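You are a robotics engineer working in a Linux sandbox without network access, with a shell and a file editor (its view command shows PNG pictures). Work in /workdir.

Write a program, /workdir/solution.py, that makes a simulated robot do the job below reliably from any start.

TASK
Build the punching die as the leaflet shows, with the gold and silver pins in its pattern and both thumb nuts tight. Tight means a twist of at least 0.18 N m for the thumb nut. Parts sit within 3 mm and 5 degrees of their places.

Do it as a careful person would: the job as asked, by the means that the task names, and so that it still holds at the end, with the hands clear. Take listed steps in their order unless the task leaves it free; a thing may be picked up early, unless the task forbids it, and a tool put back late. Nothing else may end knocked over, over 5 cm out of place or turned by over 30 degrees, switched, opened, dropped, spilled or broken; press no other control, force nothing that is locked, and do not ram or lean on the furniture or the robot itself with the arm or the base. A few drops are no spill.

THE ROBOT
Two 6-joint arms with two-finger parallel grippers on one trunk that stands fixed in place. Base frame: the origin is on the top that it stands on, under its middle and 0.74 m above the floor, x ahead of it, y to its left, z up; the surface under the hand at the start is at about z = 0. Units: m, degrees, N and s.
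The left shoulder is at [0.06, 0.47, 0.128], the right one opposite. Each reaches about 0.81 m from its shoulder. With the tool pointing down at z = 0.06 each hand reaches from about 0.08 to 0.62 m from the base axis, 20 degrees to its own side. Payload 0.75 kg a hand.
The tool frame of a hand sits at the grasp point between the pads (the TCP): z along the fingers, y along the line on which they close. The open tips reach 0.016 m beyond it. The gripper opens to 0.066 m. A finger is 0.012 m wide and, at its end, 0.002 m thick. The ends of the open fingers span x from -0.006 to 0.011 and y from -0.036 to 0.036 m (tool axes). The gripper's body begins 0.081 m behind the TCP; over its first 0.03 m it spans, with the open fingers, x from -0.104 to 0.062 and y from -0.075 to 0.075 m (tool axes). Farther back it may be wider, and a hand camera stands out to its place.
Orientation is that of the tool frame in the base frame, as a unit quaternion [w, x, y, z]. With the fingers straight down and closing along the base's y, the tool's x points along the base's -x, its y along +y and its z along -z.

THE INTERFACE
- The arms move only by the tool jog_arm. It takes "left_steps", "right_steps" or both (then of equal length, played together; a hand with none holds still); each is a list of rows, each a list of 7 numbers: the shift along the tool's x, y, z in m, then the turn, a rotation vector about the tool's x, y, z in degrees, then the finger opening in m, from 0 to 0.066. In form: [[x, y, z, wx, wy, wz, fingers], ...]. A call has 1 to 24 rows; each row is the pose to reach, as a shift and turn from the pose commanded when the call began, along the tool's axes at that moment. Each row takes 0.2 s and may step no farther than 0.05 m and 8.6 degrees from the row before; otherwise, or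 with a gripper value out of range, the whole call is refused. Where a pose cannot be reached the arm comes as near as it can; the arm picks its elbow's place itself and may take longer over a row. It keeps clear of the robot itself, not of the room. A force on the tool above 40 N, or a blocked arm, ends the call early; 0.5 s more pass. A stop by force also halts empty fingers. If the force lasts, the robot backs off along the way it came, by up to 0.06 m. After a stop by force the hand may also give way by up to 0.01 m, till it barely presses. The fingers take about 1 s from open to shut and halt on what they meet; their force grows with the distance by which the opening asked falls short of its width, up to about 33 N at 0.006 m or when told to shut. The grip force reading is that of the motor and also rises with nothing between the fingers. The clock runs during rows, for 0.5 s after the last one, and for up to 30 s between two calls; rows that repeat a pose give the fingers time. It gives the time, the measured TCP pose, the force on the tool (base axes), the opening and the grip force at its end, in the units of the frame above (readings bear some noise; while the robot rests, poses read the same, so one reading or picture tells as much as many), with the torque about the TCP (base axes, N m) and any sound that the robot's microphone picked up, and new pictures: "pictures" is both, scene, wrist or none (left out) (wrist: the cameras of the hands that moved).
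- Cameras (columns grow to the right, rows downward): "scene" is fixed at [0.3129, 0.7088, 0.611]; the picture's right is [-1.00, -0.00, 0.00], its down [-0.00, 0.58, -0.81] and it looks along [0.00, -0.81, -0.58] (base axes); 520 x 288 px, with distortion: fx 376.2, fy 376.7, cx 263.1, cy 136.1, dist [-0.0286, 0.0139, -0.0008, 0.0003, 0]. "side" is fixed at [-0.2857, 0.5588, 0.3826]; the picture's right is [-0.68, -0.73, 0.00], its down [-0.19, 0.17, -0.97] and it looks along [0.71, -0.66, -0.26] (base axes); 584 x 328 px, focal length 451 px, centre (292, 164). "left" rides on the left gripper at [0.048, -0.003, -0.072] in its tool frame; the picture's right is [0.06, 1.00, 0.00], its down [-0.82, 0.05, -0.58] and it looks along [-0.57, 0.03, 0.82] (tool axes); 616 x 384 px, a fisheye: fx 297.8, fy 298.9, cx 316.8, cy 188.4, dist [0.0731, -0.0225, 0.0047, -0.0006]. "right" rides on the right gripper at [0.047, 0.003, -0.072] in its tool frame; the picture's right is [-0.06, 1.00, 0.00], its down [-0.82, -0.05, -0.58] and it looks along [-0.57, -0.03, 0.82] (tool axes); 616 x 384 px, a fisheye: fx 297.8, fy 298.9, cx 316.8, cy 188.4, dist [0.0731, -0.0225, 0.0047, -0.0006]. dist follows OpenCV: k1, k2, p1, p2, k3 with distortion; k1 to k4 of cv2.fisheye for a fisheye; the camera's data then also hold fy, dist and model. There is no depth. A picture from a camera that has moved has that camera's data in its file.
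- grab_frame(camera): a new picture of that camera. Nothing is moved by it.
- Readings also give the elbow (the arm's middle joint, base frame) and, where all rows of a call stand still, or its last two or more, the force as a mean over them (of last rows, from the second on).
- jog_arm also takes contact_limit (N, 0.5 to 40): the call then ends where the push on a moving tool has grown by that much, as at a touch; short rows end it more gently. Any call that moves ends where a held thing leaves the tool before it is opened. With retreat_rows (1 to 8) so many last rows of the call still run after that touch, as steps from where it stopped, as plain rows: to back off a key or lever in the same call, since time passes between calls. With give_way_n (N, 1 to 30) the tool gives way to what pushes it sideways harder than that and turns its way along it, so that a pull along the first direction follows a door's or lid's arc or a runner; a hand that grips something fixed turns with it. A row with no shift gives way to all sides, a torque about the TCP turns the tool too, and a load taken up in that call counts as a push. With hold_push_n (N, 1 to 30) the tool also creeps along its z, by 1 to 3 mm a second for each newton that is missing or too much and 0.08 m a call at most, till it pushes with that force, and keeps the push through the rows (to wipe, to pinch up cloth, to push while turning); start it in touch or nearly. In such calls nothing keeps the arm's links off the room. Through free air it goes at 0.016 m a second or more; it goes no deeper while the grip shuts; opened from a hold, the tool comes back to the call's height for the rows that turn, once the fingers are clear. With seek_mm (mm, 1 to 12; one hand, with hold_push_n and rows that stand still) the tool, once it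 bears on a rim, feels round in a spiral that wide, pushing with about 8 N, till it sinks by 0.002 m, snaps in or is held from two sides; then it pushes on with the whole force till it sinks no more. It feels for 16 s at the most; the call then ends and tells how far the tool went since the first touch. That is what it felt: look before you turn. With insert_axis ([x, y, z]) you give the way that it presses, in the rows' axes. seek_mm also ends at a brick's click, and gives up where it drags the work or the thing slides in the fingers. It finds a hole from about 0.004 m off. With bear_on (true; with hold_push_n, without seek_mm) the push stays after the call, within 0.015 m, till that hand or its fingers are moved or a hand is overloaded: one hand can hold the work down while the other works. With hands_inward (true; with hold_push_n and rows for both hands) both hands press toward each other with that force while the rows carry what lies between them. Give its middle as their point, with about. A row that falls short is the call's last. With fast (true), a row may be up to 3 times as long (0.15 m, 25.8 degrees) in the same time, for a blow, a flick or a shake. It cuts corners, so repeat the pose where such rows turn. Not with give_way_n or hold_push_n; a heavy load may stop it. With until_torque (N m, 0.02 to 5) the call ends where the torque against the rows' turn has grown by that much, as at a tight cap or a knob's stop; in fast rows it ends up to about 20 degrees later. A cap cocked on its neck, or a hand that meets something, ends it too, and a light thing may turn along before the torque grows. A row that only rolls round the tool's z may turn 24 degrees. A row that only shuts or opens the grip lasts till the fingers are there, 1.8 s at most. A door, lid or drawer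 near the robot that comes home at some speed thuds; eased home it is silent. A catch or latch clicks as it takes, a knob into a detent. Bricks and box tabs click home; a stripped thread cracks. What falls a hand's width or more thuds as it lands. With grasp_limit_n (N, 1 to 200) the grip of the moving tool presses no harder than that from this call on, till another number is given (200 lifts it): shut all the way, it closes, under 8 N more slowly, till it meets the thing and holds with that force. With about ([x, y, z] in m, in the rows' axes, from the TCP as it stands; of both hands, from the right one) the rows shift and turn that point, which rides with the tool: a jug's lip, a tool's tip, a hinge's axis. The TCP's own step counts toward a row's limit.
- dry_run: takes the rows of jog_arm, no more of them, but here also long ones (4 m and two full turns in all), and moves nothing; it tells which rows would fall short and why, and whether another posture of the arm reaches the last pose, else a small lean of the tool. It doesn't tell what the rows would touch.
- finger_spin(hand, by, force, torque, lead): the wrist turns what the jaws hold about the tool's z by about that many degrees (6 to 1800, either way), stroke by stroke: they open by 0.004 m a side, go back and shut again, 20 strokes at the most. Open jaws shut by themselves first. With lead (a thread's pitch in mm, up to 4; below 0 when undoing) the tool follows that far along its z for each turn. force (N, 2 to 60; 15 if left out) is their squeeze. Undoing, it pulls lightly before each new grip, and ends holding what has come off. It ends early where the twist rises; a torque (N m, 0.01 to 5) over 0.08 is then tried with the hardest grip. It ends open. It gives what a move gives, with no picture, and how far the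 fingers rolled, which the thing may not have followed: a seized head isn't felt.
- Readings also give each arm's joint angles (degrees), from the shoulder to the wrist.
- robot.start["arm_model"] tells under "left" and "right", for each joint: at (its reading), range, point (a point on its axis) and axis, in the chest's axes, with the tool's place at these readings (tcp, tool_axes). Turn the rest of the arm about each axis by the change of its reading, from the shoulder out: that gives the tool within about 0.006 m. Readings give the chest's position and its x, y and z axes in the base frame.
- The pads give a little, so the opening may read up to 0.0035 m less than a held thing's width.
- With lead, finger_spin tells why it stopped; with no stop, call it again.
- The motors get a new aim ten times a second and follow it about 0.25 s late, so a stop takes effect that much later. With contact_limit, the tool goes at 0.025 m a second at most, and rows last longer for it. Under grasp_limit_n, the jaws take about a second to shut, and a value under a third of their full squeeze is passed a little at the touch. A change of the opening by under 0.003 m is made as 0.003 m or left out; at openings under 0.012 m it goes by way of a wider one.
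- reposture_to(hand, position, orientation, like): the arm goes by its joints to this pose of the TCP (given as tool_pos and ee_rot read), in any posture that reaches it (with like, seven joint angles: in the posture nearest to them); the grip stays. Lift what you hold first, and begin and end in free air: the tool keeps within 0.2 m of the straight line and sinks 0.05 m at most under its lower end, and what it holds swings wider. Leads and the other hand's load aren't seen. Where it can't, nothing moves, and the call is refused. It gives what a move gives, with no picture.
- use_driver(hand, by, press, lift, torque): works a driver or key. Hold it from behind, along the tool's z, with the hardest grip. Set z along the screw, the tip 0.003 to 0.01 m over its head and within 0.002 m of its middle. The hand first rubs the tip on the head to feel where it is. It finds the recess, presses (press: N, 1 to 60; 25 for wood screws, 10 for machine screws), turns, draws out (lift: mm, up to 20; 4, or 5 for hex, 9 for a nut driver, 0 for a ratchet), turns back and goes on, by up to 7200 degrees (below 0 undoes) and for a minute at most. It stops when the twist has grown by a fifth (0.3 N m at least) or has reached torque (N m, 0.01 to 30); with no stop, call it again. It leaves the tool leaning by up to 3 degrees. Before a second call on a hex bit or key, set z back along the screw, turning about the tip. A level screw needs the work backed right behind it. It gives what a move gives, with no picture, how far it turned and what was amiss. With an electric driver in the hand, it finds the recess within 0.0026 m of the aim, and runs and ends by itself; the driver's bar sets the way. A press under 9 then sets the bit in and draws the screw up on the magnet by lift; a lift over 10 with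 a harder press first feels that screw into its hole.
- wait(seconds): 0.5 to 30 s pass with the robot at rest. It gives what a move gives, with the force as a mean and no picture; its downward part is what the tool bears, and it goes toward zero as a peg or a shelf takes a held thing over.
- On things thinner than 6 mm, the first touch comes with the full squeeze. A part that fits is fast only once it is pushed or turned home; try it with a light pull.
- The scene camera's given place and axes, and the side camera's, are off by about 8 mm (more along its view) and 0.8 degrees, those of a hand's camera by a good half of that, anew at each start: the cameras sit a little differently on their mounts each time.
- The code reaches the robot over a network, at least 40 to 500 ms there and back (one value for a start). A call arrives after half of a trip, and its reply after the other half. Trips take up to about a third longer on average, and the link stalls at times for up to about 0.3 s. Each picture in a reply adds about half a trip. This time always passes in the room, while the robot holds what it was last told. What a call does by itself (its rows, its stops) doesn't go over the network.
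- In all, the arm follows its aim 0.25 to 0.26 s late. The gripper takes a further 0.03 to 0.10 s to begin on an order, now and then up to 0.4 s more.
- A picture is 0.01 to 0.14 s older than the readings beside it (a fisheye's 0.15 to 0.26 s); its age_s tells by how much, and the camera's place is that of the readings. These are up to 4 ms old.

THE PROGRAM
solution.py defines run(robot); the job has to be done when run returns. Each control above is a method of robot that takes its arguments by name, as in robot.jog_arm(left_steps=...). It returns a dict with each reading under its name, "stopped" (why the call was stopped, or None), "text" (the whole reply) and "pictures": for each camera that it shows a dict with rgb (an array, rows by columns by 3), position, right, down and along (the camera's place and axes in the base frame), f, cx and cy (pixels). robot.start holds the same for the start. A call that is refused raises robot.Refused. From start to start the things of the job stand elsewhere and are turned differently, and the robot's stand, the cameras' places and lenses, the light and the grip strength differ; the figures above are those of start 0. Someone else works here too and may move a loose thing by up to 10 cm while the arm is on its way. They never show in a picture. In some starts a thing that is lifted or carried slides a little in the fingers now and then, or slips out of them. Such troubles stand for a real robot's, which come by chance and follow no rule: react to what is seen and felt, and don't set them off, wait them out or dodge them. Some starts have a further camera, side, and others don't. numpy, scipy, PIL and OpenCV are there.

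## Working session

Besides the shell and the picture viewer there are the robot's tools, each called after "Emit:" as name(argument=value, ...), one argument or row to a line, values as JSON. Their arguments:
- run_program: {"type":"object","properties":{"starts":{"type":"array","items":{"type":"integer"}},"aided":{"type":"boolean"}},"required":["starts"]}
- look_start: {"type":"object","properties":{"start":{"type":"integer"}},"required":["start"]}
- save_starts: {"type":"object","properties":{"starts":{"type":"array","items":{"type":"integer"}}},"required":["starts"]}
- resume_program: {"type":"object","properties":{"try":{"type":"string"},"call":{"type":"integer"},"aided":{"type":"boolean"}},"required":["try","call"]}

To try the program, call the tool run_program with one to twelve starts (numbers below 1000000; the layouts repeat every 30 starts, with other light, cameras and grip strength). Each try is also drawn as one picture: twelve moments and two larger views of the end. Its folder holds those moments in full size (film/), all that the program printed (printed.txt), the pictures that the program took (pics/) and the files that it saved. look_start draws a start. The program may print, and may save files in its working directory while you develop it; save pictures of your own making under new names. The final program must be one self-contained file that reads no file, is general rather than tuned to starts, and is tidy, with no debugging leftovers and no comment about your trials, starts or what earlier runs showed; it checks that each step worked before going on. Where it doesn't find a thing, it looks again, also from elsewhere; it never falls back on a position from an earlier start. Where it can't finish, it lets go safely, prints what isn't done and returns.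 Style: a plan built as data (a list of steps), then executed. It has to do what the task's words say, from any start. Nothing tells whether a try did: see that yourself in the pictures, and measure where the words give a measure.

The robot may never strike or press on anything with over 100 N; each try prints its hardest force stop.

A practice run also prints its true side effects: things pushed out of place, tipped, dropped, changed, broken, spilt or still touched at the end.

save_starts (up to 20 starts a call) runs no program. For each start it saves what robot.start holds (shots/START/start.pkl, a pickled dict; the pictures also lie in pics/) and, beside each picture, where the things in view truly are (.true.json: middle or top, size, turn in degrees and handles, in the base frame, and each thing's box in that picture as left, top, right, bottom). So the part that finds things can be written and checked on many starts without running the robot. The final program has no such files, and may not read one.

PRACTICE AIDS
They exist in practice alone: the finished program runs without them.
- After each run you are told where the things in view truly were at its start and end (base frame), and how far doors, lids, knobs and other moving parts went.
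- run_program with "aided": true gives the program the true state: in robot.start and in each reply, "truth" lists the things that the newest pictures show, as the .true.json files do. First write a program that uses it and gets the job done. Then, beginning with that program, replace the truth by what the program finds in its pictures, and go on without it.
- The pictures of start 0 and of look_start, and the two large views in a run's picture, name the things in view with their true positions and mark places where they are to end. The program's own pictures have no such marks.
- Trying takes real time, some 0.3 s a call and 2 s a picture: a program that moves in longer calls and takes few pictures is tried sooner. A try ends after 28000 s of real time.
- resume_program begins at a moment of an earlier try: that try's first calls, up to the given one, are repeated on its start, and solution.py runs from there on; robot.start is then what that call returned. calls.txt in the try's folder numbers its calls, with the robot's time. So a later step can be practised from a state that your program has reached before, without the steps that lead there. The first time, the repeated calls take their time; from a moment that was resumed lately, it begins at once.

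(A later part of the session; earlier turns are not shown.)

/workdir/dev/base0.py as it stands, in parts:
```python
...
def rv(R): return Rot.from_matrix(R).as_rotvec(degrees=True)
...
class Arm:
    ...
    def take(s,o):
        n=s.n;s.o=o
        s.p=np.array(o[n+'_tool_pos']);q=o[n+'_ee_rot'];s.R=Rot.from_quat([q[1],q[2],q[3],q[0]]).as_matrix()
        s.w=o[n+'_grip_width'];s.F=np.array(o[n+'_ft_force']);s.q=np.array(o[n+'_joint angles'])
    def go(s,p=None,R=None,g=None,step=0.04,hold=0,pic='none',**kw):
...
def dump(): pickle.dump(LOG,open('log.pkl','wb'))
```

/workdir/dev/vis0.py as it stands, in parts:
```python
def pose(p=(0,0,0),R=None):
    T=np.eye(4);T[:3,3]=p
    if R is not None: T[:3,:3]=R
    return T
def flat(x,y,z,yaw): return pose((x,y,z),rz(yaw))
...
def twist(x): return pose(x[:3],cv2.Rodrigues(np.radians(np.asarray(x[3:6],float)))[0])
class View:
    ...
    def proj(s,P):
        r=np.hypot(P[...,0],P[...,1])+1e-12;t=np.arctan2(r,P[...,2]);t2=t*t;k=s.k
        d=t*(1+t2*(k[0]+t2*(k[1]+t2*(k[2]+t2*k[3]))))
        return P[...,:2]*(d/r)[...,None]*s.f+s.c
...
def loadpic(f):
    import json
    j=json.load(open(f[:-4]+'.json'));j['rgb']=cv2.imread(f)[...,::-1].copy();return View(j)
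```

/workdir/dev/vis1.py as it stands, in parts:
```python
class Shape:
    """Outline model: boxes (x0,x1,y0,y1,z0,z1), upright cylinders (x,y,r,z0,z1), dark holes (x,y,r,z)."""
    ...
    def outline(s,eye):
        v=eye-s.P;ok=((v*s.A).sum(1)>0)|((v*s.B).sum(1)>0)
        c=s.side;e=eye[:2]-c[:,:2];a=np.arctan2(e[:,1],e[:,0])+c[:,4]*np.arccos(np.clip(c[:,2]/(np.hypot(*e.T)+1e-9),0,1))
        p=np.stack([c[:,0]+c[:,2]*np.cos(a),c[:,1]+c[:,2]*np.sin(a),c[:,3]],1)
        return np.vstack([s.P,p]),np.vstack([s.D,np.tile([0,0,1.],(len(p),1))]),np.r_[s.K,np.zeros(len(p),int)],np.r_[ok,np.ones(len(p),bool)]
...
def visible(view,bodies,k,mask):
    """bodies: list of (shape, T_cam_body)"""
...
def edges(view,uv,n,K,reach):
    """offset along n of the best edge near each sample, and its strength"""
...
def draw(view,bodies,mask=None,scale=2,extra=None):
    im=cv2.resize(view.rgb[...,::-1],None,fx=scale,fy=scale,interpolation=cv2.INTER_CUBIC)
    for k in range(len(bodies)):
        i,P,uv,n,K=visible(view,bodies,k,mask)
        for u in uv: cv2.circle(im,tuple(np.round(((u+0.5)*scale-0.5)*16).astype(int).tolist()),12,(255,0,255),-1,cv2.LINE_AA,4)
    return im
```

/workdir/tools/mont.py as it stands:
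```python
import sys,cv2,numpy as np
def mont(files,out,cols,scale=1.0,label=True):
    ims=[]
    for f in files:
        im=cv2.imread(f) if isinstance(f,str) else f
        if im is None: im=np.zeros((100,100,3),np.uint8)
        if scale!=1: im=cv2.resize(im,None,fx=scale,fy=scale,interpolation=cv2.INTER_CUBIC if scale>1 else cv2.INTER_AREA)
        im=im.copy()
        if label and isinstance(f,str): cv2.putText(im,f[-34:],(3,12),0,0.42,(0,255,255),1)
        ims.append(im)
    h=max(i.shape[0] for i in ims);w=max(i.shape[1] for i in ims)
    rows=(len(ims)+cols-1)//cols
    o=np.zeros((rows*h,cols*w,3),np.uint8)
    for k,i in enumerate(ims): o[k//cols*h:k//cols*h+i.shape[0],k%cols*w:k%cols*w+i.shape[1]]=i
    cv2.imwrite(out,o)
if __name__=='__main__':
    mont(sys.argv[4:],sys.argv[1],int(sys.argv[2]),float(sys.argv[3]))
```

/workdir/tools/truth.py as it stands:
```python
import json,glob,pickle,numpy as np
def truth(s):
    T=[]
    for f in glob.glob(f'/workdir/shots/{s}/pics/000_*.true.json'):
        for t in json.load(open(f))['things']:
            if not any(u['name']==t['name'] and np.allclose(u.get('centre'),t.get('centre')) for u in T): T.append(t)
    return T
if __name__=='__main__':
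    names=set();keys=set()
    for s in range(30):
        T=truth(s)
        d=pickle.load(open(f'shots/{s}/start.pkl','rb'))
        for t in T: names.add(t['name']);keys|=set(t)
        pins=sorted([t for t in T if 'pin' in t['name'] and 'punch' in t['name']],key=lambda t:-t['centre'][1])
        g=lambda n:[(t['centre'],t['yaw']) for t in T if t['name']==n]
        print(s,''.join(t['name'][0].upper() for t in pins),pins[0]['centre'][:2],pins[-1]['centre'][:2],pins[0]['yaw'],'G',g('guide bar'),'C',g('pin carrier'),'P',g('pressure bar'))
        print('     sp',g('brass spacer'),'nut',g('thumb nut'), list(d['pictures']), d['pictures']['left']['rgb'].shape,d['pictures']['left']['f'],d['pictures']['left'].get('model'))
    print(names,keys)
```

View /workdir/v/a.png

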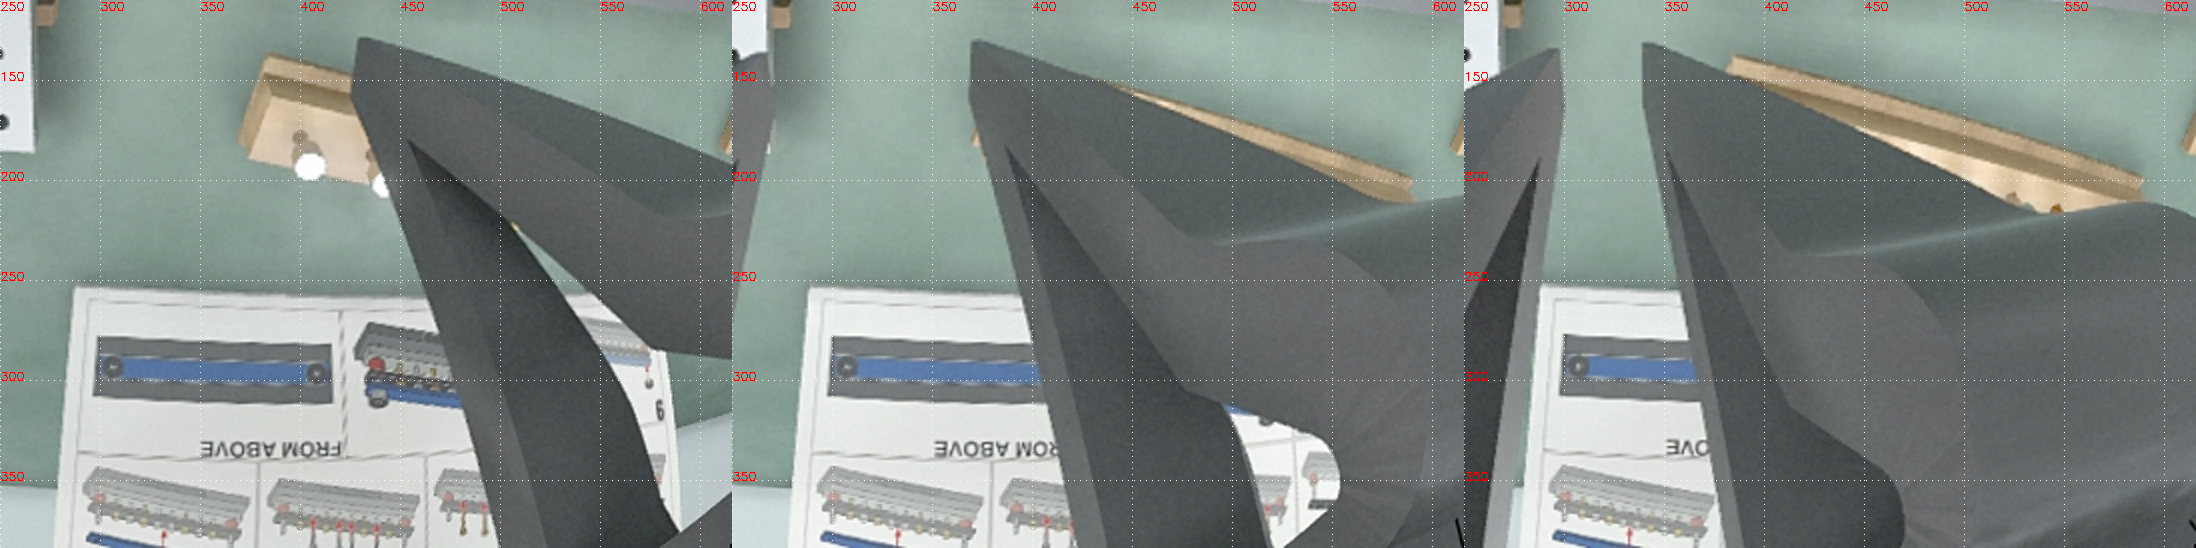

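```bash
cd /workdir; cat > dev/ld.py <<'E'
for _f in ('base0','kin','vis0','vis1'): exec(open(f'/workdir/dev/{_f}.py').read())
import sys;sys.path.insert(0,'/workdir/tools')
from mont import mont
from scipy.optimize import least_squares
def toolpose(o,h):
    q=o[h+'_ee_rot'];return pose(o[h+'_tool_pos'],Rot.from_quat([*q[1:],q[0]]).as_matrix())
E
cat > /tmp/t.py <<'E'
exec(open('dev/ld.py').read())
M={}
for h in ('left','right'):
    Ms=[]
    for s in range(30):
        o=pickle.load(open(f'shots/{s}/start.pkl','rb'));v=View(o['pictures'][h]);Ms.append(inv(toolpose(o,h))@v.T0)
    Ms=np.array(Ms);print(h,Ms.mean(0),Ms.std(0).max());M[h]=Ms.mean(0)
    print(Rot.from_matrix(M[h][:3,:3]).as_euler('YXZ',degrees=True))
    print({(o['pictures'][h]['f'],o['pictures'][h]['cx']) for o in [pickle.load(open(f'shots/{s}/start.pkl','rb')) for s in range(30)]})
pickle.dump(M,open('dev/mount.pkl','wb'))
v=loadpic('runs/006_start10/pics/052_right.png');T=M['right']
for name,obs in dict(A=[(.066,429,129),(.03,370,131),(.012,339.5,132)],C=[(.066,425,156),(.03,368,158),(.012,339,160)],B=[(.03,592,211),(.012,540,217)],N=[(.066,454,180),(.03,386,183),(.012,352,185)]).items():
    f=lambda x:np.concatenate([v.proj(app(inv(T),x+[0,w/2,0]))-[a,b] for w,a,b in obs])
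    r=least_squares(f,[0,0,0.]);print(name,r.x,r.fun.round(1))
obs=[(.066,450,225),(.066,463,262),(.066,499,380),(.03,394,265),(.03,422,380),(.012,360,262),(.012,383,380)]
def f(x):
    out=[]
    for w,a,b in obs:
        c=np.array([-0.006,0,0.016]);d=np.array([x[0],x[1],-0.04]);L=app(inv(T),np.array([c,d])+[0,w/2,0]);n=np.cross(*L);out.append(300*v.ray([a,b])@n/np.linalg.norm(n))
    return out
r=least_squares(f,[-.02,0.]);print(r.x,r.fun)
E
python3 /tmp/t.py
```

```text
left [[ 0.06   -0.8167 -0.5739  0.0474]
 [ 0.9982  0.0487  0.0351 -0.0029]
 [-0.0007 -0.575   0.8182 -0.0719]
 [ 0.      0.      0.      1.    ]] 0.001188419261371048
[-35.0482  -2.009   87.2068]
{(297.8, 316.8)}
right [[-0.0597 -0.8165 -0.5743  0.0476]
 [ 0.9982 -0.0488 -0.0345  0.0028]
 [ 0.0001 -0.5753  0.8179 -0.0719]
 [ 0.      0.      0.      1.    ]] 0.0010529099166273152
[-35.075    1.9764  92.7972]
{(297.8, 316.8)}
A [0.0113 0.0012 0.0076] [-0.   0.2  0.1 -0.2 -0.1  0.1]
C [0.0026 0.0008 0.0068] [-0.1  0.1  0.3  0.3 -0.2 -0.4]
B [ 0.0273  0.0207 -0.0507] [-0.  -0.1  0.   0.1]
N [ 0.0053  0.0029 -0.0109] [-0.4 -0.1  0.9  0.2 -0.6 -0.1]
[-0.0161  0.0059] [-7.6263 -4.3206  4.0589 -1.2717  2.7059 -2.6331 -0.0336]
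```

```bash
cd /workdir; cat > dev/vis2.py <<'E'
def response(view,spread):
    """Edge strength by direction (8 planes) and dark spots (plane 8), smeared by spread pixels."""
    if not hasattr(view,'resp'):
        im=cv2.GaussianBlur(view.img,(0,0),0.8)
        gx=cv2.Sobel(im,-1,1,0,scale=1/8);gy=cv2.Sobel(im,-1,0,1,scale=1/8)
        xx,xy,yy=(gx*gx).mean(2),(gx*gy).mean(2),(gy*gy).mean(2);out=[]
        for a in np.arange(8)*np.pi/8:
            c,s=np.cos(a),np.sin(a);al=np.maximum(c*c*xx+2*c*s*xy+s*s*yy,0)
            e=np.maximum(np.sqrt(al)-1.5*np.sqrt(np.maximum(xx+yy-al,0))-0.5,0);out.append((e/(e+3)).astype(np.float32))
        view.resp={0:np.array(out)}
    if spread not in view.resp:
        k=cv2.getStructuringElement(cv2.MORPH_ELLIPSE,(2*(spread//2)+1,)*2)
        view.resp[spread]=np.array([cv2.GaussianBlur(cv2.dilate(r,k),(0,0),0.6*spread) for r in view.resp[0]])
    return view.resp[spread]
def search(view,uv,n,J,w,spreads,count=2500,seed=0):
    """x (in prior sigmas) that lays the samples uv + J x on the picture's edges."""
    rng=np.random.default_rng(seed);m=J.shape[2];mu=np.zeros(m);L=np.eye(m)
    b=np.round(np.arctan2(n[:,1],n[:,0])/(np.pi/8)).astype(int)%8
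    Ju,Jv=J[:,0].T.astype(np.float32),J[:,1].T.astype(np.float32);w=(w/w.sum()).astype(np.float32)
    for sp in spreads:
        R=np.pad(response(view,sp),((0,0),(1,1),(1,1)),constant_values=0.15)
        X=mu+rng.standard_normal((count,m))@L.T;X[0]=mu;Xf=X.astype(np.float32)
        u=np.clip(Xf@Ju+uv[:,0].astype(np.float32)+1.5,0,view.w+1).astype(np.int32);v=np.clip(Xf@Jv+uv[:,1].astype(np.float32)+1.5,0,view.h+1).astype(np.int32)
        sc=R.ravel()[(b*R[0].size).astype(np.int32)+v*(view.w+2)+u]@w-0.002*(X*X).sum(1)
        top=np.argsort(-sc)[:count//40];mu=X[top[0]]*0.5+X[top[:8]].mean(0)*0.5
        d=X[top]-mu;L=np.linalg.cholesky(d.T@d/len(top)*1.2+0.03*L@L.T+1e-8*np.eye(m))
    return X[top[0]],sc[top[0]]
E
sed -i "s/'vis1')/'vis1','vis2')/" dev/ld.py
cat > dev/cal_finger.py <<'E'
exec(open('dev/ld.py').read())
M=pickle.load(open('dev/mount.pkl','rb'))
g0=np.array([0.0044,0.0,0.0,0.020,0.0195,-0.020,0.004,0.0018])  # half width, ya, yc, xb,yb, xd,yd, tip thickness
def lines(g,w):
    P=[];D=[]
    for sd in (-1,1):
        A=np.array([g[0],g[1],0.016]);C=np.array([-g[0],g[2],0.016]);A2=A+[0,g[7],0];B=np.array([g[3],g[4],-0.042]);E=np.array([g[5],g[6],-0.04])
        for a,b,f in ((A2,B,np.linspace(0.03,0.75,24)),(A,C,np.linspace(0.15,0.85,12)),(C,E,np.linspace(0.06,0.75,24))):
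            P.append((a+(b-a)*f[:,None]+[0,w/2,0])*[1,sd,1]);D.append(np.tile((b-a)*[1,sd,1],(len(f),1)))
    return np.vstack(P),np.vstack(D)
cams=[]
for s in range(30):
    o=pickle.load(open(f'shots/{s}/start.pkl','rb'))
    for h in ('left','right'): cams.append(dict(s=s,h=h,v=[(View(o['pictures'][h]),o[h+'_grip_width'])],x=np.zeros(6)))
c=[c for c in cams if c['s']==10 and c['h']=='right'][0]
for n,w in (('052',.0659),('053',.0449),('055',.03),('056',.0199),('058',.012)): c['v'].append((loadpic(f'runs/006_start10/pics/{n}_right.png'),w))
SG=np.array([.004,.004,.006,.45,.45,.45])
def uvs(c,v,w,g,x):
    P,D=lines(g,w);T=inv(M[c['h']]@twist(x*SG));uv=v.proj(app(T,P));t=v.proj(app(T,P+D*1e-3))-uv;t/=np.linalg.norm(t,axis=1)[:,None]
    return uv,np.stack([-t[:,1],t[:,0]],1)
g=g0.copy()
for c in cams:
    v,w=c['v'][0]
    for rep,sc in enumerate((1.2,0.3)):
        uv,n=uvs(c,v,w,g,c['x']);J=np.stack([(uvs(c,v,w,g,c['x']+e*1e-3)[0]-uv)*1e3*sc for e in np.eye(6)[:3]],2)
        x,q=search(v,uv,n,J,np.ones(len(uv)),(8,4,4,2,2));c['x'][:3]+=x*sc
from scipy.sparse import lil_matrix
for reach in (8,5,3,2,2):
    obs=[]
    for k,c in enumerate(cams):
        for v,w in c['v']:
            uv,n=uvs(c,v,w,g,c['x']);d,st=edges(v,uv,n,np.zeros(len(uv),int),reach);ok=(st>3)&(uv[:,0]>3)&(uv[:,0]<612)&(uv[:,1]<380)
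            obs.append((k,v,w,ok,uv+n*d[:,None],n))
    def f(z):
        g=z[:8]*1e-3;X=z[8:].reshape(-1,6)
        return np.concatenate([((uvs(cams[k],v,w,g,X[k])[0]-u)*n).sum(1)[ok]/0.5 for k,v,w,ok,u,n in obs]+[X.ravel()*np.tile([.3,.3,.3,1,1,1],len(X))])
    z=np.r_[g*1e3,np.concatenate([c['x'] for c in cams])];S=lil_matrix((len(f(z)),len(z)));r=0
    for k,v,w,ok,u,n in obs: S[r:r+ok.sum(),:8]=1;S[r:r+ok.sum(),8+6*k:14+6*k]=1;r+=ok.sum()
    for i in range(len(z)-8): S[r+i,8+i]=1
    for it in range(3):
        r0=f(z);J=np.zeros((len(r0),len(z)));Sd=S.toarray()
        for i in range(8): e=z.copy();e[i]+=1e-3;J[:,i]=(f(e)-r0)*1e3
        for i in range(6): e=z.copy();e[8+i::6]+=1e-3;J[:,8+i::6]=((f(e)-r0)*1e3)[:,None]*Sd[:,8+i::6]
        W=1/(1+(r0/(reach/2))**2);W[r:]=1
        z=z-np.linalg.solve(J.T@(J*W[:,None]),J.T@(W*r0))
    g=z[:8]*1e-3
    for k,c in enumerate(cams): c['x']=z[8+6*k:14+6*k]
    print(reach,g*1e3,np.median(np.abs(f(z)[:r]))*.5)
X=np.array([c['x']*SG for c in cams])*[1e3,1e3,1e3,1,1,1]
for h in (0,1): print(X[h::2].mean(0),X[h::2].std(0),np.abs(X[h::2]).max(0))
print('start10',X[20],X[21])
for k,v,w,ok,u,n in obs:
    e=((uvs(cams[k],v,w,g,cams[k]['x'])[0]-u)*n).sum(1)
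    if (np.abs(e[ok])<0.7).sum()<90 or k==21: print(cams[k]['s'],cams[k]['h'],w,(np.abs(e[ok])<0.7).sum(),np.median(np.abs(e[ok])).round(2))
pickle.dump((g,{(c['s'],c['h']):M[c['h']]@twist(c['x']*SG) for c in cams}),open('dev/fingers.pkl','wb'))
E
time python3 dev/cal_finger.py
```

```text
8 [  4.8857  -0.0603  -0.0978  17.0983  25.8819 -24.7435   5.3054   2.0705] 0.11496091100244143
5 [  4.8704  -0.052   -0.0938  16.5863  26.8719 -25.0939   5.4365   2.2608] 0.10264441256685866
3 [  4.8717  -0.0556  -0.0958  16.598   26.8127 -25.1449   5.4727   2.2606] 0.09559884492002381
2 [  4.8706  -0.0549  -0.0955  16.6042  26.7987 -25.1653   5.4899   2.2663] 0.09089090479845933
2 [  4.8696  -0.0549  -0.096   16.6083  26.7843 -25.1683   5.4903   2.2705] 0.09064965074861174
[-0.5399  3.1061  0.9016 -0.0119  0.2533 -0.1116] [2.4531 2.9796 4.7411 0.3211 0.2055 0.2529] [ 7.3351  8.2134 10.7932  0.6832  0.6597  0.6269]
[-0.1838  3.1345  3.5574 -0.0096 -0.0955  0.0164] [2.5352 2.363  5.0092 0.2739 0.2531 0.2509] [ 6.4901  8.1417 11.2961  0.6391  0.5569  0.4325]
start10 [-0.6192 -0.0664  3.4039  0.1341  0.2835 -0.6269] [-0.136   1.1175 11.2961  0.4233 -0.194  -0.111 ]
10 right 0.0659 119 0.08
10 right 0.0659 115 0.1
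10 right 0.0449 116 0.11
10 right 0.03 112 0.14
10 right 0.0199 116 0.12
10 right 0.012 110 0.17
28 right 0.0659 85 0.17
real	0m11.968s
user	0m18.625s
sys	0m2.056s
```

```bash
cd /workdir; cat > dev/ba.py <<'E'
exec(open('dev/ld.py').read())
from truth import truth
gF,MT=pickle.load(open('dev/fingers.pkl','rb'))
def fmask(v,Mc,w):
    m=np.zeros((v.h,v.w),np.uint8)
    F=np.array([[-.0288,.0062,-.05],[-.00487,0,.016],[.00487,0,.016],[.00487,.0022,.016],[.0155,.0245,-.037]])
    P=np.concatenate([np.linspace(a,b,8) for a,b in zip(F,F[1:])])+[0,w/2,0]
    for sd in (-1,1):
        uv=v.proj(app(inv(Mc),P*[1,sd,1]));e=uv[-1]
        uv=np.vstack([uv,[e[0]+sd*900,e[1]-40],[e[0]+sd*900,900],[uv[0,0],900]])
        cv2.fillPoly(m,[np.round(uv).astype(np.int32)],1)
    return cv2.dilate(m,np.ones((7,7),np.uint8))
G=dict(dL=280,dW=70,dH=18,post=120,pr=4,pz=90,pitch=25,dh=3,gh=3,gH=4.4,ch=3,cH=4.4,bH=4.4,gW=30,cW=26,bW=24,
 rL=290,rW=26,rH=30,fL=296,fW=40,fH=5,hr=6.5,hh=10,sr=2.5,tL=160,tW=100,tH=10,sR=12,sr2=4.6,bR=10,br=4.4,nR=13.7,nr=4,tx=0.,sz=23,bz=30,nz=24,lz=57)
def shapes(G,counts=None):
    g={k:v*1e-3 for k,v in G.items()};g=type('g',(),g);H=(np.arange(8)-3.5)*g.pitch
    def box(l,w,z0,z1): return (-l/2,l/2,-w/2,w/2,z0,z1)
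    def bar(w,h,r,R): return dict(boxes=[box(.274,w,0,h)],holes=[(x,0,r,h) for x in H if r]+[(x,0,R,h) for x in (-g.post,g.post)])
    tops=[g.lz-.004*(c=='S') for c in 'SSLLSLLS']
    S=dict(die=dict(boxes=[box(g.dL,g.dW,0,g.dH)],cyls=[(x,0,g.pr,g.dH,g.pz) for x in (-g.post,g.post)],holes=[(x,0,g.dh,g.dH) for x in H]),
      guide=bar(g.gW,.014,g.gh,g.gH),carrier=bar(g.cW,.008,g.ch,g.cH),press=bar(g.bW,.008,0,g.bH),
      rack=dict(boxes=[box(g.rL,g.rW,g.fH,g.rH),box(g.fL,g.fW,0,g.fH)],cyls=[c for i,t in enumerate(tops) for c in (((i-3.5)*.036,0,g.hr,t-g.hh,t),((i-3.5)*.036,0,g.sr,g.rH,t-g.hh))]),
      tray=dict(boxes=[(g.tx-g.tL/2,g.tx+g.tL/2,-g.tW/2,g.tW/2,0,g.tH)],cyls=[c for y in (-.03,.03) for c in ((-.06,y,g.sR,g.sz-.005,g.sz),(0,y,g.bR,g.tH,g.bz),(.06,y,g.nR,g.tH,g.nz))],holes=[c for y in (-.03,.03) for c in ((0,y,g.br,g.bz),(.06,y,g.nr,g.nz))]))
    return {k:Shape(**a,counts=counts and counts[k]) for k,a in S.items()}
def objposes(s):
    T=truth(s);g=lambda n:[t for t in T if t['name']==n];O={}
    for k,n in (('guide','guide bar'),('carrier','pin carrier'),('press','pressure bar')): O[k]=flat(*g(n)[0]['centre'][:2],.012,g(n)[0]['yaw'])
    p=np.array(sorted([t['centre'][:2] for t in T if 'punch' in t['name']],key=lambda c:c[1]));d=np.polyfit(np.arange(8),p,1)[0]
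    O['rack']=flat(*p.mean(0),0,np.degrees(np.arctan2(d[1],d[0])))
    p=np.array([t['centre'][:2] for t in g('urethane buffer')]);O['tray']=flat(*p.mean(0),0,g('brass spacer')[0]['yaw']+90)
    return O
def toolcam(x): return twist(x)
def locate(v,S,O,names,sig,mask,T):
    for sc,sp in ((1,(12,8,8,4,4)),(.25,(4,4,2,2))):
        B=[(S[k],inv(v.T)@O[k]) for k in O];U=[];N=[];Pc=[]
        for k,nm in enumerate(O):
            if nm not in names: continue
            i,P,uv,n,K=visible(v,B,k,mask);U.append(uv);N.append(n);Pc.append(app(B[k][1],P))
        U,N,Pc=map(np.vstack,(U,N,Pc));st=max(1,len(U)//500);U,N,Pc=U[::st],N[::st],Pc[::st]
        piv=pose([0,0,.15])
        J=np.stack([(v.proj(app(piv@inv(twist(e*sig*1e-2))@inv(piv),Pc))-U)*100*sc for e in np.eye(6)],2)
        x,q=search(v,U,N,J,np.ones(len(U)),sp,4000);v.T=v.T@piv@twist(x*sig*sc)@inv(piv)
    return q
def bundle(views,S,O,G,free,freeobj,reaches):
    cnt={k:s.counts for k,s in S.items()};names=list(O)
    for reach in reaches:
        S=shapes(G,cnt);Sd={k:shapes({**G,k:G[k]+.01},cnt) for k in free}
        nG=len(free);nO=3*len(freeobj);nz=nG+nO+6*len(views);H=np.zeros((nz,nz));b=np.zeros(nz);res=[]
        for a,v in enumerate(views):
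            B=[(S[k],inv(v.T)@O[k]) for k in names];v.n=0
            for k,nm in enumerate(names):
                if nm in getattr(v,'skip',()): continue
                i,P,uv,n,K=visible(v,B,k,v.mask)
                if len(i)<3: continue
                d,st=edges(v,uv,n,K,reach);T=B[k][1];J=np.zeros((len(i),nz));eye=inv(T)[:3,3]
                dn=lambda Pc:((v.proj(Pc)-uv)*n).sum(1)
                for j,gk in enumerate(free): J[:,j]=dn(app(T,Sd[gk][nm].outline(eye)[0][i]))*100
                if nm in freeobj:
                    for j,e in enumerate((0,1,5)): J[:,nG+3*freeobj.index(nm)+j]=dn(app(T@twist(np.eye(6)[e]*(1e-5 if e<3 else 1e-2)),P))*100
                for j in range(6): J[:,nG+nO+6*a+j]=dn(app(inv(twist(np.eye(6)[j]*(1e-5 if j<3 else 1e-2)))@T,P))*100
                w=(st>3)*np.minimum(st/15,1)/(1+(d/(reach/4))**2)**2
                H+=J.T@(J*w[:,None]);b+=J.T@(w*d);res+=list(d[st>3]);v.n+=((st>3)&(np.abs(d)<1)).sum()
        H+=np.eye(nz)*.05;x=np.linalg.solve(H,b)*1.3
        for j,gk in enumerate(free): G[gk]+=x[j]
        for j,nm in enumerate(freeobj): y=x[nG+3*j:][:3];O[nm]=O[nm]@flat(y[0]*1e-3,y[1]*1e-3,0,y[2])
        for a,v in enumerate(views): y=x[nG+nO+6*a:][:6];v.T=v.T@twist(np.r_[y[:3]*1e-3,y[3:]])
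    print('median res',np.median(np.abs(res)),np.mean(np.abs(res)<1))
    return shapes(G,cnt)
E
cat > /tmp/t.py <<'E'
exec(open('dev/ba.py').read())
P='runs/006_start10/pics/';S=shapes(G);O=objposes(10);O['die']=flat(.294,-.013,0,90.6)
views=[]
for n in '005_left 007_left 008_left 009_left 016_left 017_left 021_right 023_right 026_right 028_right 031_right 034_right 036_right 039_right 042_right 044_right 047_right 049_right 052_right'.split():
    v=loadpic(P+n+'.png');h=n[4:];M=pickle.load(open('dev/mount.pkl','rb'))[h];v.name=n
    v.T=v.T0@inv(M)@pose([.0036,0,0])@MT[10,h];v.mask=fmask(v,MT[10,h],.066)
    v.skip=() if n<'010' else ('tray',)
    q=locate(v,S,O,[k for k in O if k not in v.skip],np.array([.008,.008,.006,2,2,2]),v.mask,None);views.append(v)
S=bundle(views,S,O,G,[],['die','rack','tray','press','carrier'],(6,6,4,4))
mont([draw(v,[(S[k],inv(v.T)@O[k]) for k in O],v.mask,1) for v in views[:1]+views[4:]],'v/a.png',4,.85)
pickle.dump((views,O,G),open('/tmp/ba.pkl','wb'))
E
time python3 /tmp/t.py
```

```text
median res 0.509359966032207 0.6715443939094324
real	0m8.811s
user	0m12.850s
sys	0m2.325s
```

View /workdir/v/a.png

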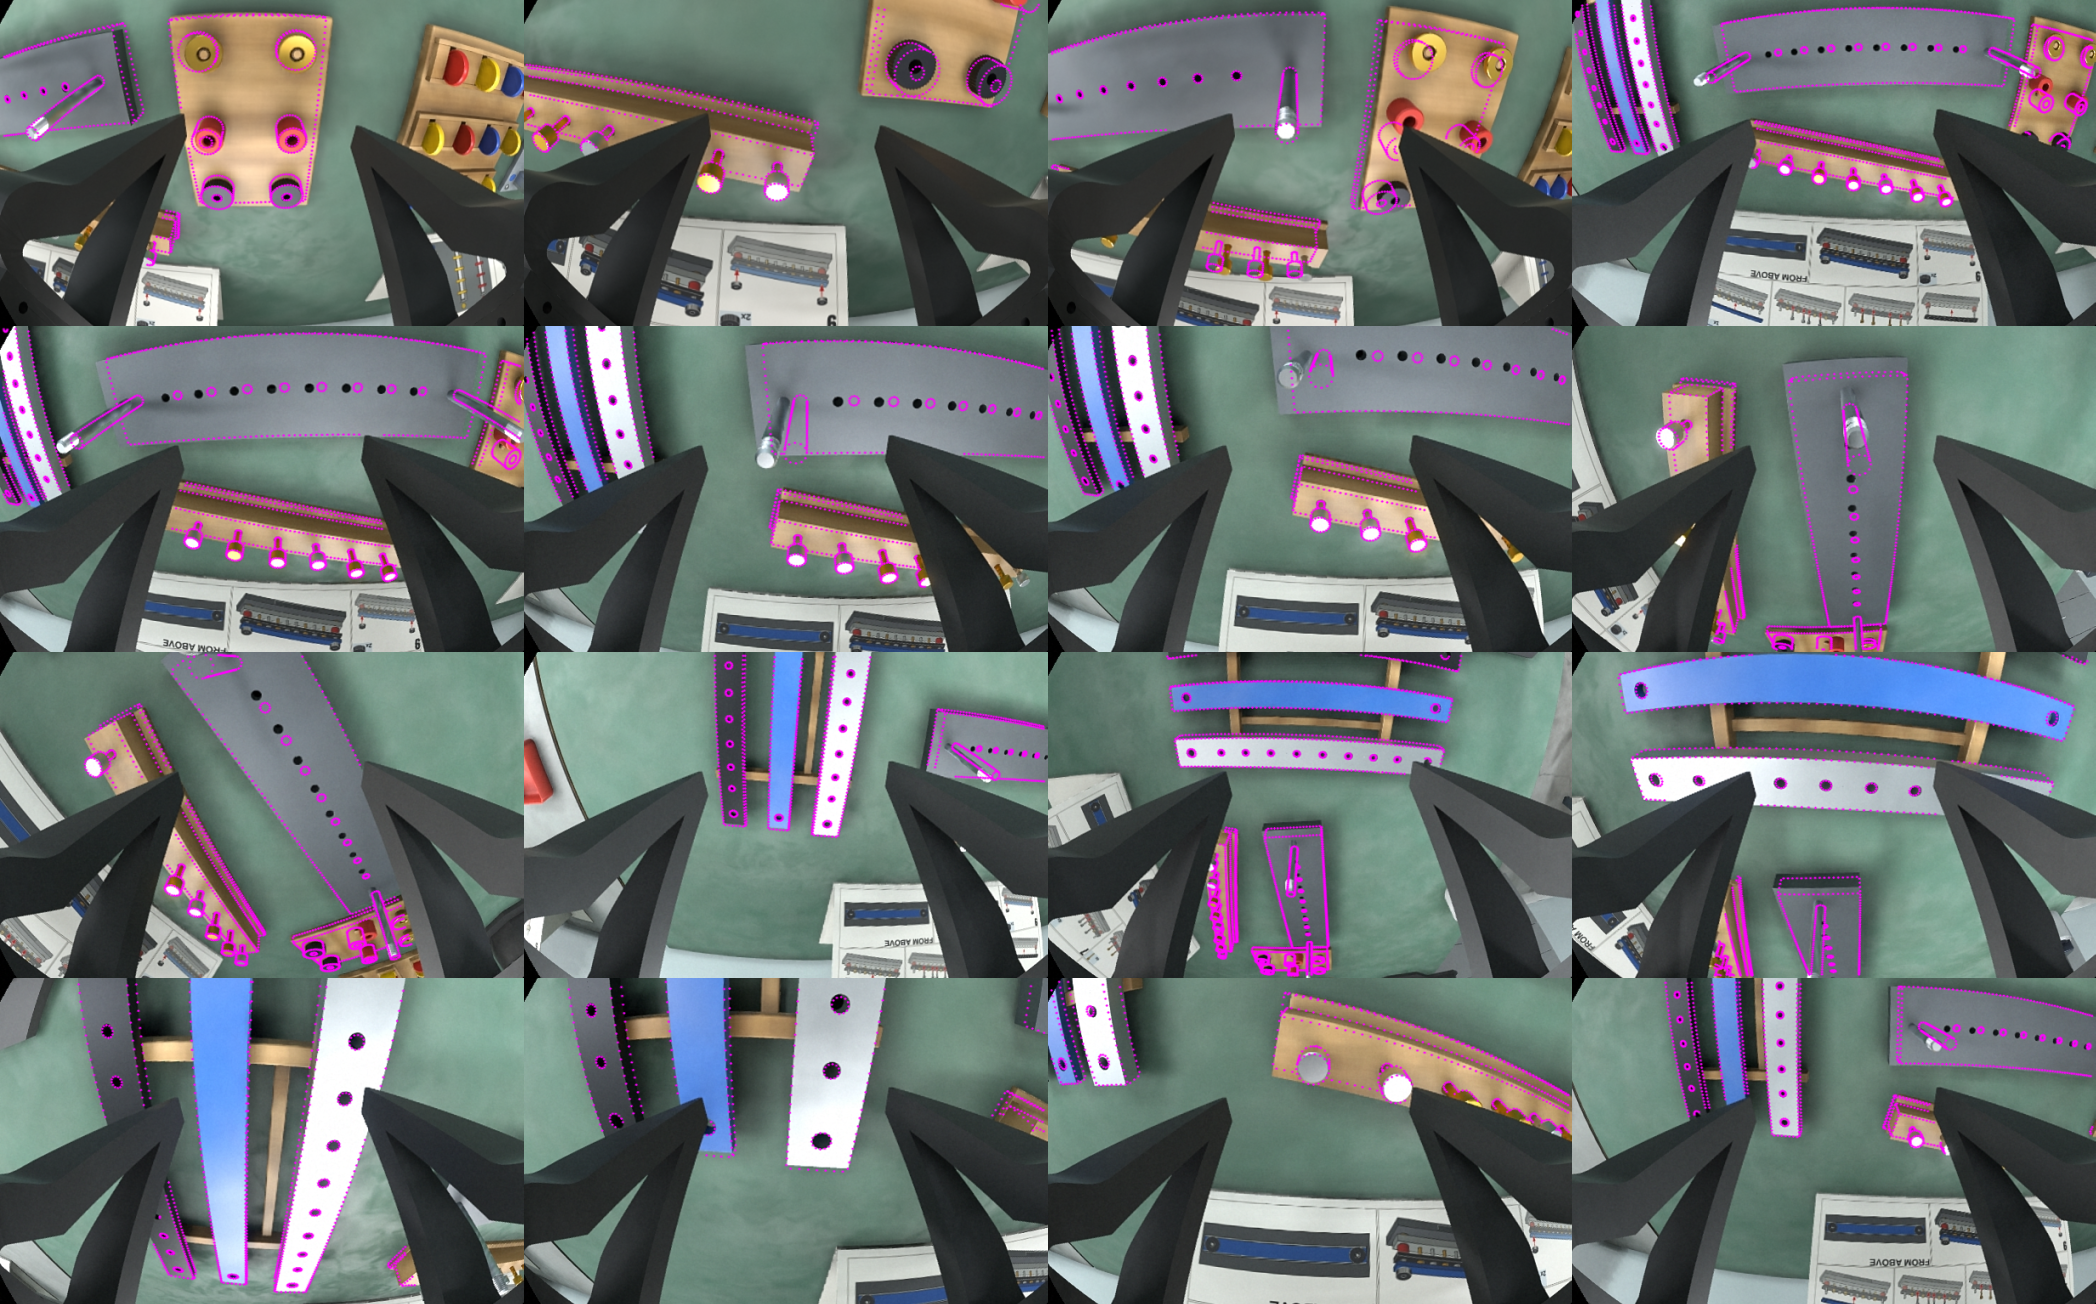

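```bash
cd /workdir; sed -i "s/flat(.294,-.013,0,90.6)/flat(.294,-.020,0,90.6)/; /^mont/d; /^pickle.dump/d" /tmp/t.py; cat >> /tmp/t.py <<'E'
fo=['die','rack','tray','press','carrier']
S=bundle(views,S,O,G,[k for k in G if k not in('gW','lz','sz')],fo,(8,8,8,6,6,6,4,4,4,4,3,3,3,2,2,2,2))
print({k:round(v,2) for k,v in G.items()})
for k in O: print(k,O[k][:3,3],np.degrees(np.arctan2(O[k][1,0],O[k][0,0])).round(2))
M=pickle.load(open('dev/mount.pkl','rb'))
for v in views:
    h=v.name[4:];A=v.T0@inv(M[h]);B=v.T@inv(MT[10,h])@pose([-.0036,0,0]);print(v.name,v.n,A[:3,3].round(3),((B-A)[:3,3]*1e3).round(1),rv(B[:3,:3]@A[:3,:3].T).round(2))
mont([draw(views[i],[(S[k],inv(views[i].T)@O[k]) for k in O],views[i].mask,1.6) for i in (2,4,8,10)],'v/a.png',2)
pickle.dump((views,O,G),open('/tmp/ba.pkl','wb'))
E
time python3 /tmp/t.py
```

```text
median res 0.4991536354937125 0.7045481891469138
median res 0.17555531114339828 0.9405275779376499
{'dL': np.float64(283.64), 'dW': np.float64(71.84), 'dH': np.float64(18.24), 'post': np.float64(121.85), 'pr': np.float64(3.99), 'pz': np.float64(92.1), 'pitch': np.float64(25.38), 'dh': np.float64(3.1), 'gh': np.float64(3.32), 'gH': np.float64(4.28), 'ch': np.float64(3.07), 'cH': np.float64(4.16), 'bH': np.float64(4.58), 'gW': 30, 'cW': np.float64(26.0), 'bW': np.float64(23.63), 'rL': np.float64(289.75), 'rW': np.float64(31.93), 'rH': np.float64(29.79), 'fL': np.float64(289.53), 'fW': np.float64(47.88), 'fH': np.float64(5.63), 'hr': np.float64(6.24), 'hh': np.float64(10.26), 'sr': np.float64(3.09), 'tL': np.float64(166.41), 'tW': np.float64(96.1), 'tH': np.float64(10.82), 'sR': np.float64(11.9), 'sr2': np.float64(4.6), 'bR': np.float64(10.46), 'br': np.float64(4.48), 'nR': np.float64(13.85), 'nr': np.float64(4.13), 'tx': np.float64(0.25), 'sz':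 23, 'bz': np.float64(28.86), 'nz': np.float64(24.1), 'lz': 57}
guide [ 0.268 -0.259  0.012] -6.0
carrier [ 0.2567 -0.3663  0.012 ] -5.99
press [ 0.2621 -0.3136  0.012 ] -5.99
rack [ 0.4299 -0.0174  0.    ] 75.05
tray [0.3408 0.2121 0.    ] -0.27
die [ 0.2964 -0.0227  0.    ] 90.2
005_left 724 [0.295 0.213 0.115] [2.9 7.6 1.2] [ 1.95 -0.23 -2.89]
007_left 609 [0.272 0.2   0.06 ] [4.8 7.1 1.4] [ 2.13 -0.04 -3.04]
008_left 479 [0.327 0.201 0.055] [ 1.3  6.2 -0.7] [ 2.1   0.08 -3.14]
009_left 267 [0.385 0.202 0.054] [0.3 5.4 0.2] [ 1.9   0.2  -2.96]
016_left 425 [0.418 0.104 0.084] [2.  6.6 1.6] [ 2.09  0.52 -2.44]
017_left 514 [0.299 0.103 0.101] [ 6.1  7.2 -1.4] [ 1.64 -0.54 -3.04]
021_right 1734 [ 0.299 -0.031  0.192] [ 1.1 -4.4  1. ] [-0.98 -0.01  0.75]
023_right 1388 [ 0.3   -0.03   0.124] [ 1.8 -2.7  2.3] [-1.    0.    0.84]
026_right 1045 [ 0.298 -0.131  0.106] [ 1.3 -2.6  0.5] [-0.95  0.17  0.92]
028_right 934 [ 0.327 -0.132  0.113] [-0.6 -2.8  1.3] [-0.94  0.14  0.97]
031_right 701 [ 0.301 -0.131  0.103] [ 1.4 -2.8  0.3] [-0.81  0.3   0.77]
034_right 920 [ 0.299 -0.085  0.113] [ 1.1 -3.2  0.9] [-0.8   0.22  1.08]
036_right 842 [ 0.262 -0.297  0.194] [ 1.4 -1.3  0.1] [-0.83  0.38  1.22]
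039_right 1766 [ 0.261 -0.299  0.194] [ 0.7 -2.6  0.5] [-0.67  0.57  0.57]
042_right 934 [ 0.27  -0.28   0.082] [ 0.7 -2.2  2.5] [-0.75  0.54  1.03]
044_right 686 [ 0.2   -0.281  0.06 ] [ 1.5 -2.5  1. ] [-1.05  0.17  1.09]
047_right 291 [ 0.367 -0.28   0.056] [ 0.6 -1.8 -0.3] [-0.85  0.55  1.02]
049_right 504 [ 0.409 -0.131  0.085] [-0.  -4.6  0.4] [-0.93  0.4   0.82]
052_right 925 [ 0.302 -0.197  0.186] [ 1.4 -2.5  0.2] [-0.92  0.19  0.85]
real	0m23.047s
user	0m40.087s
sys	0m1.510s
```

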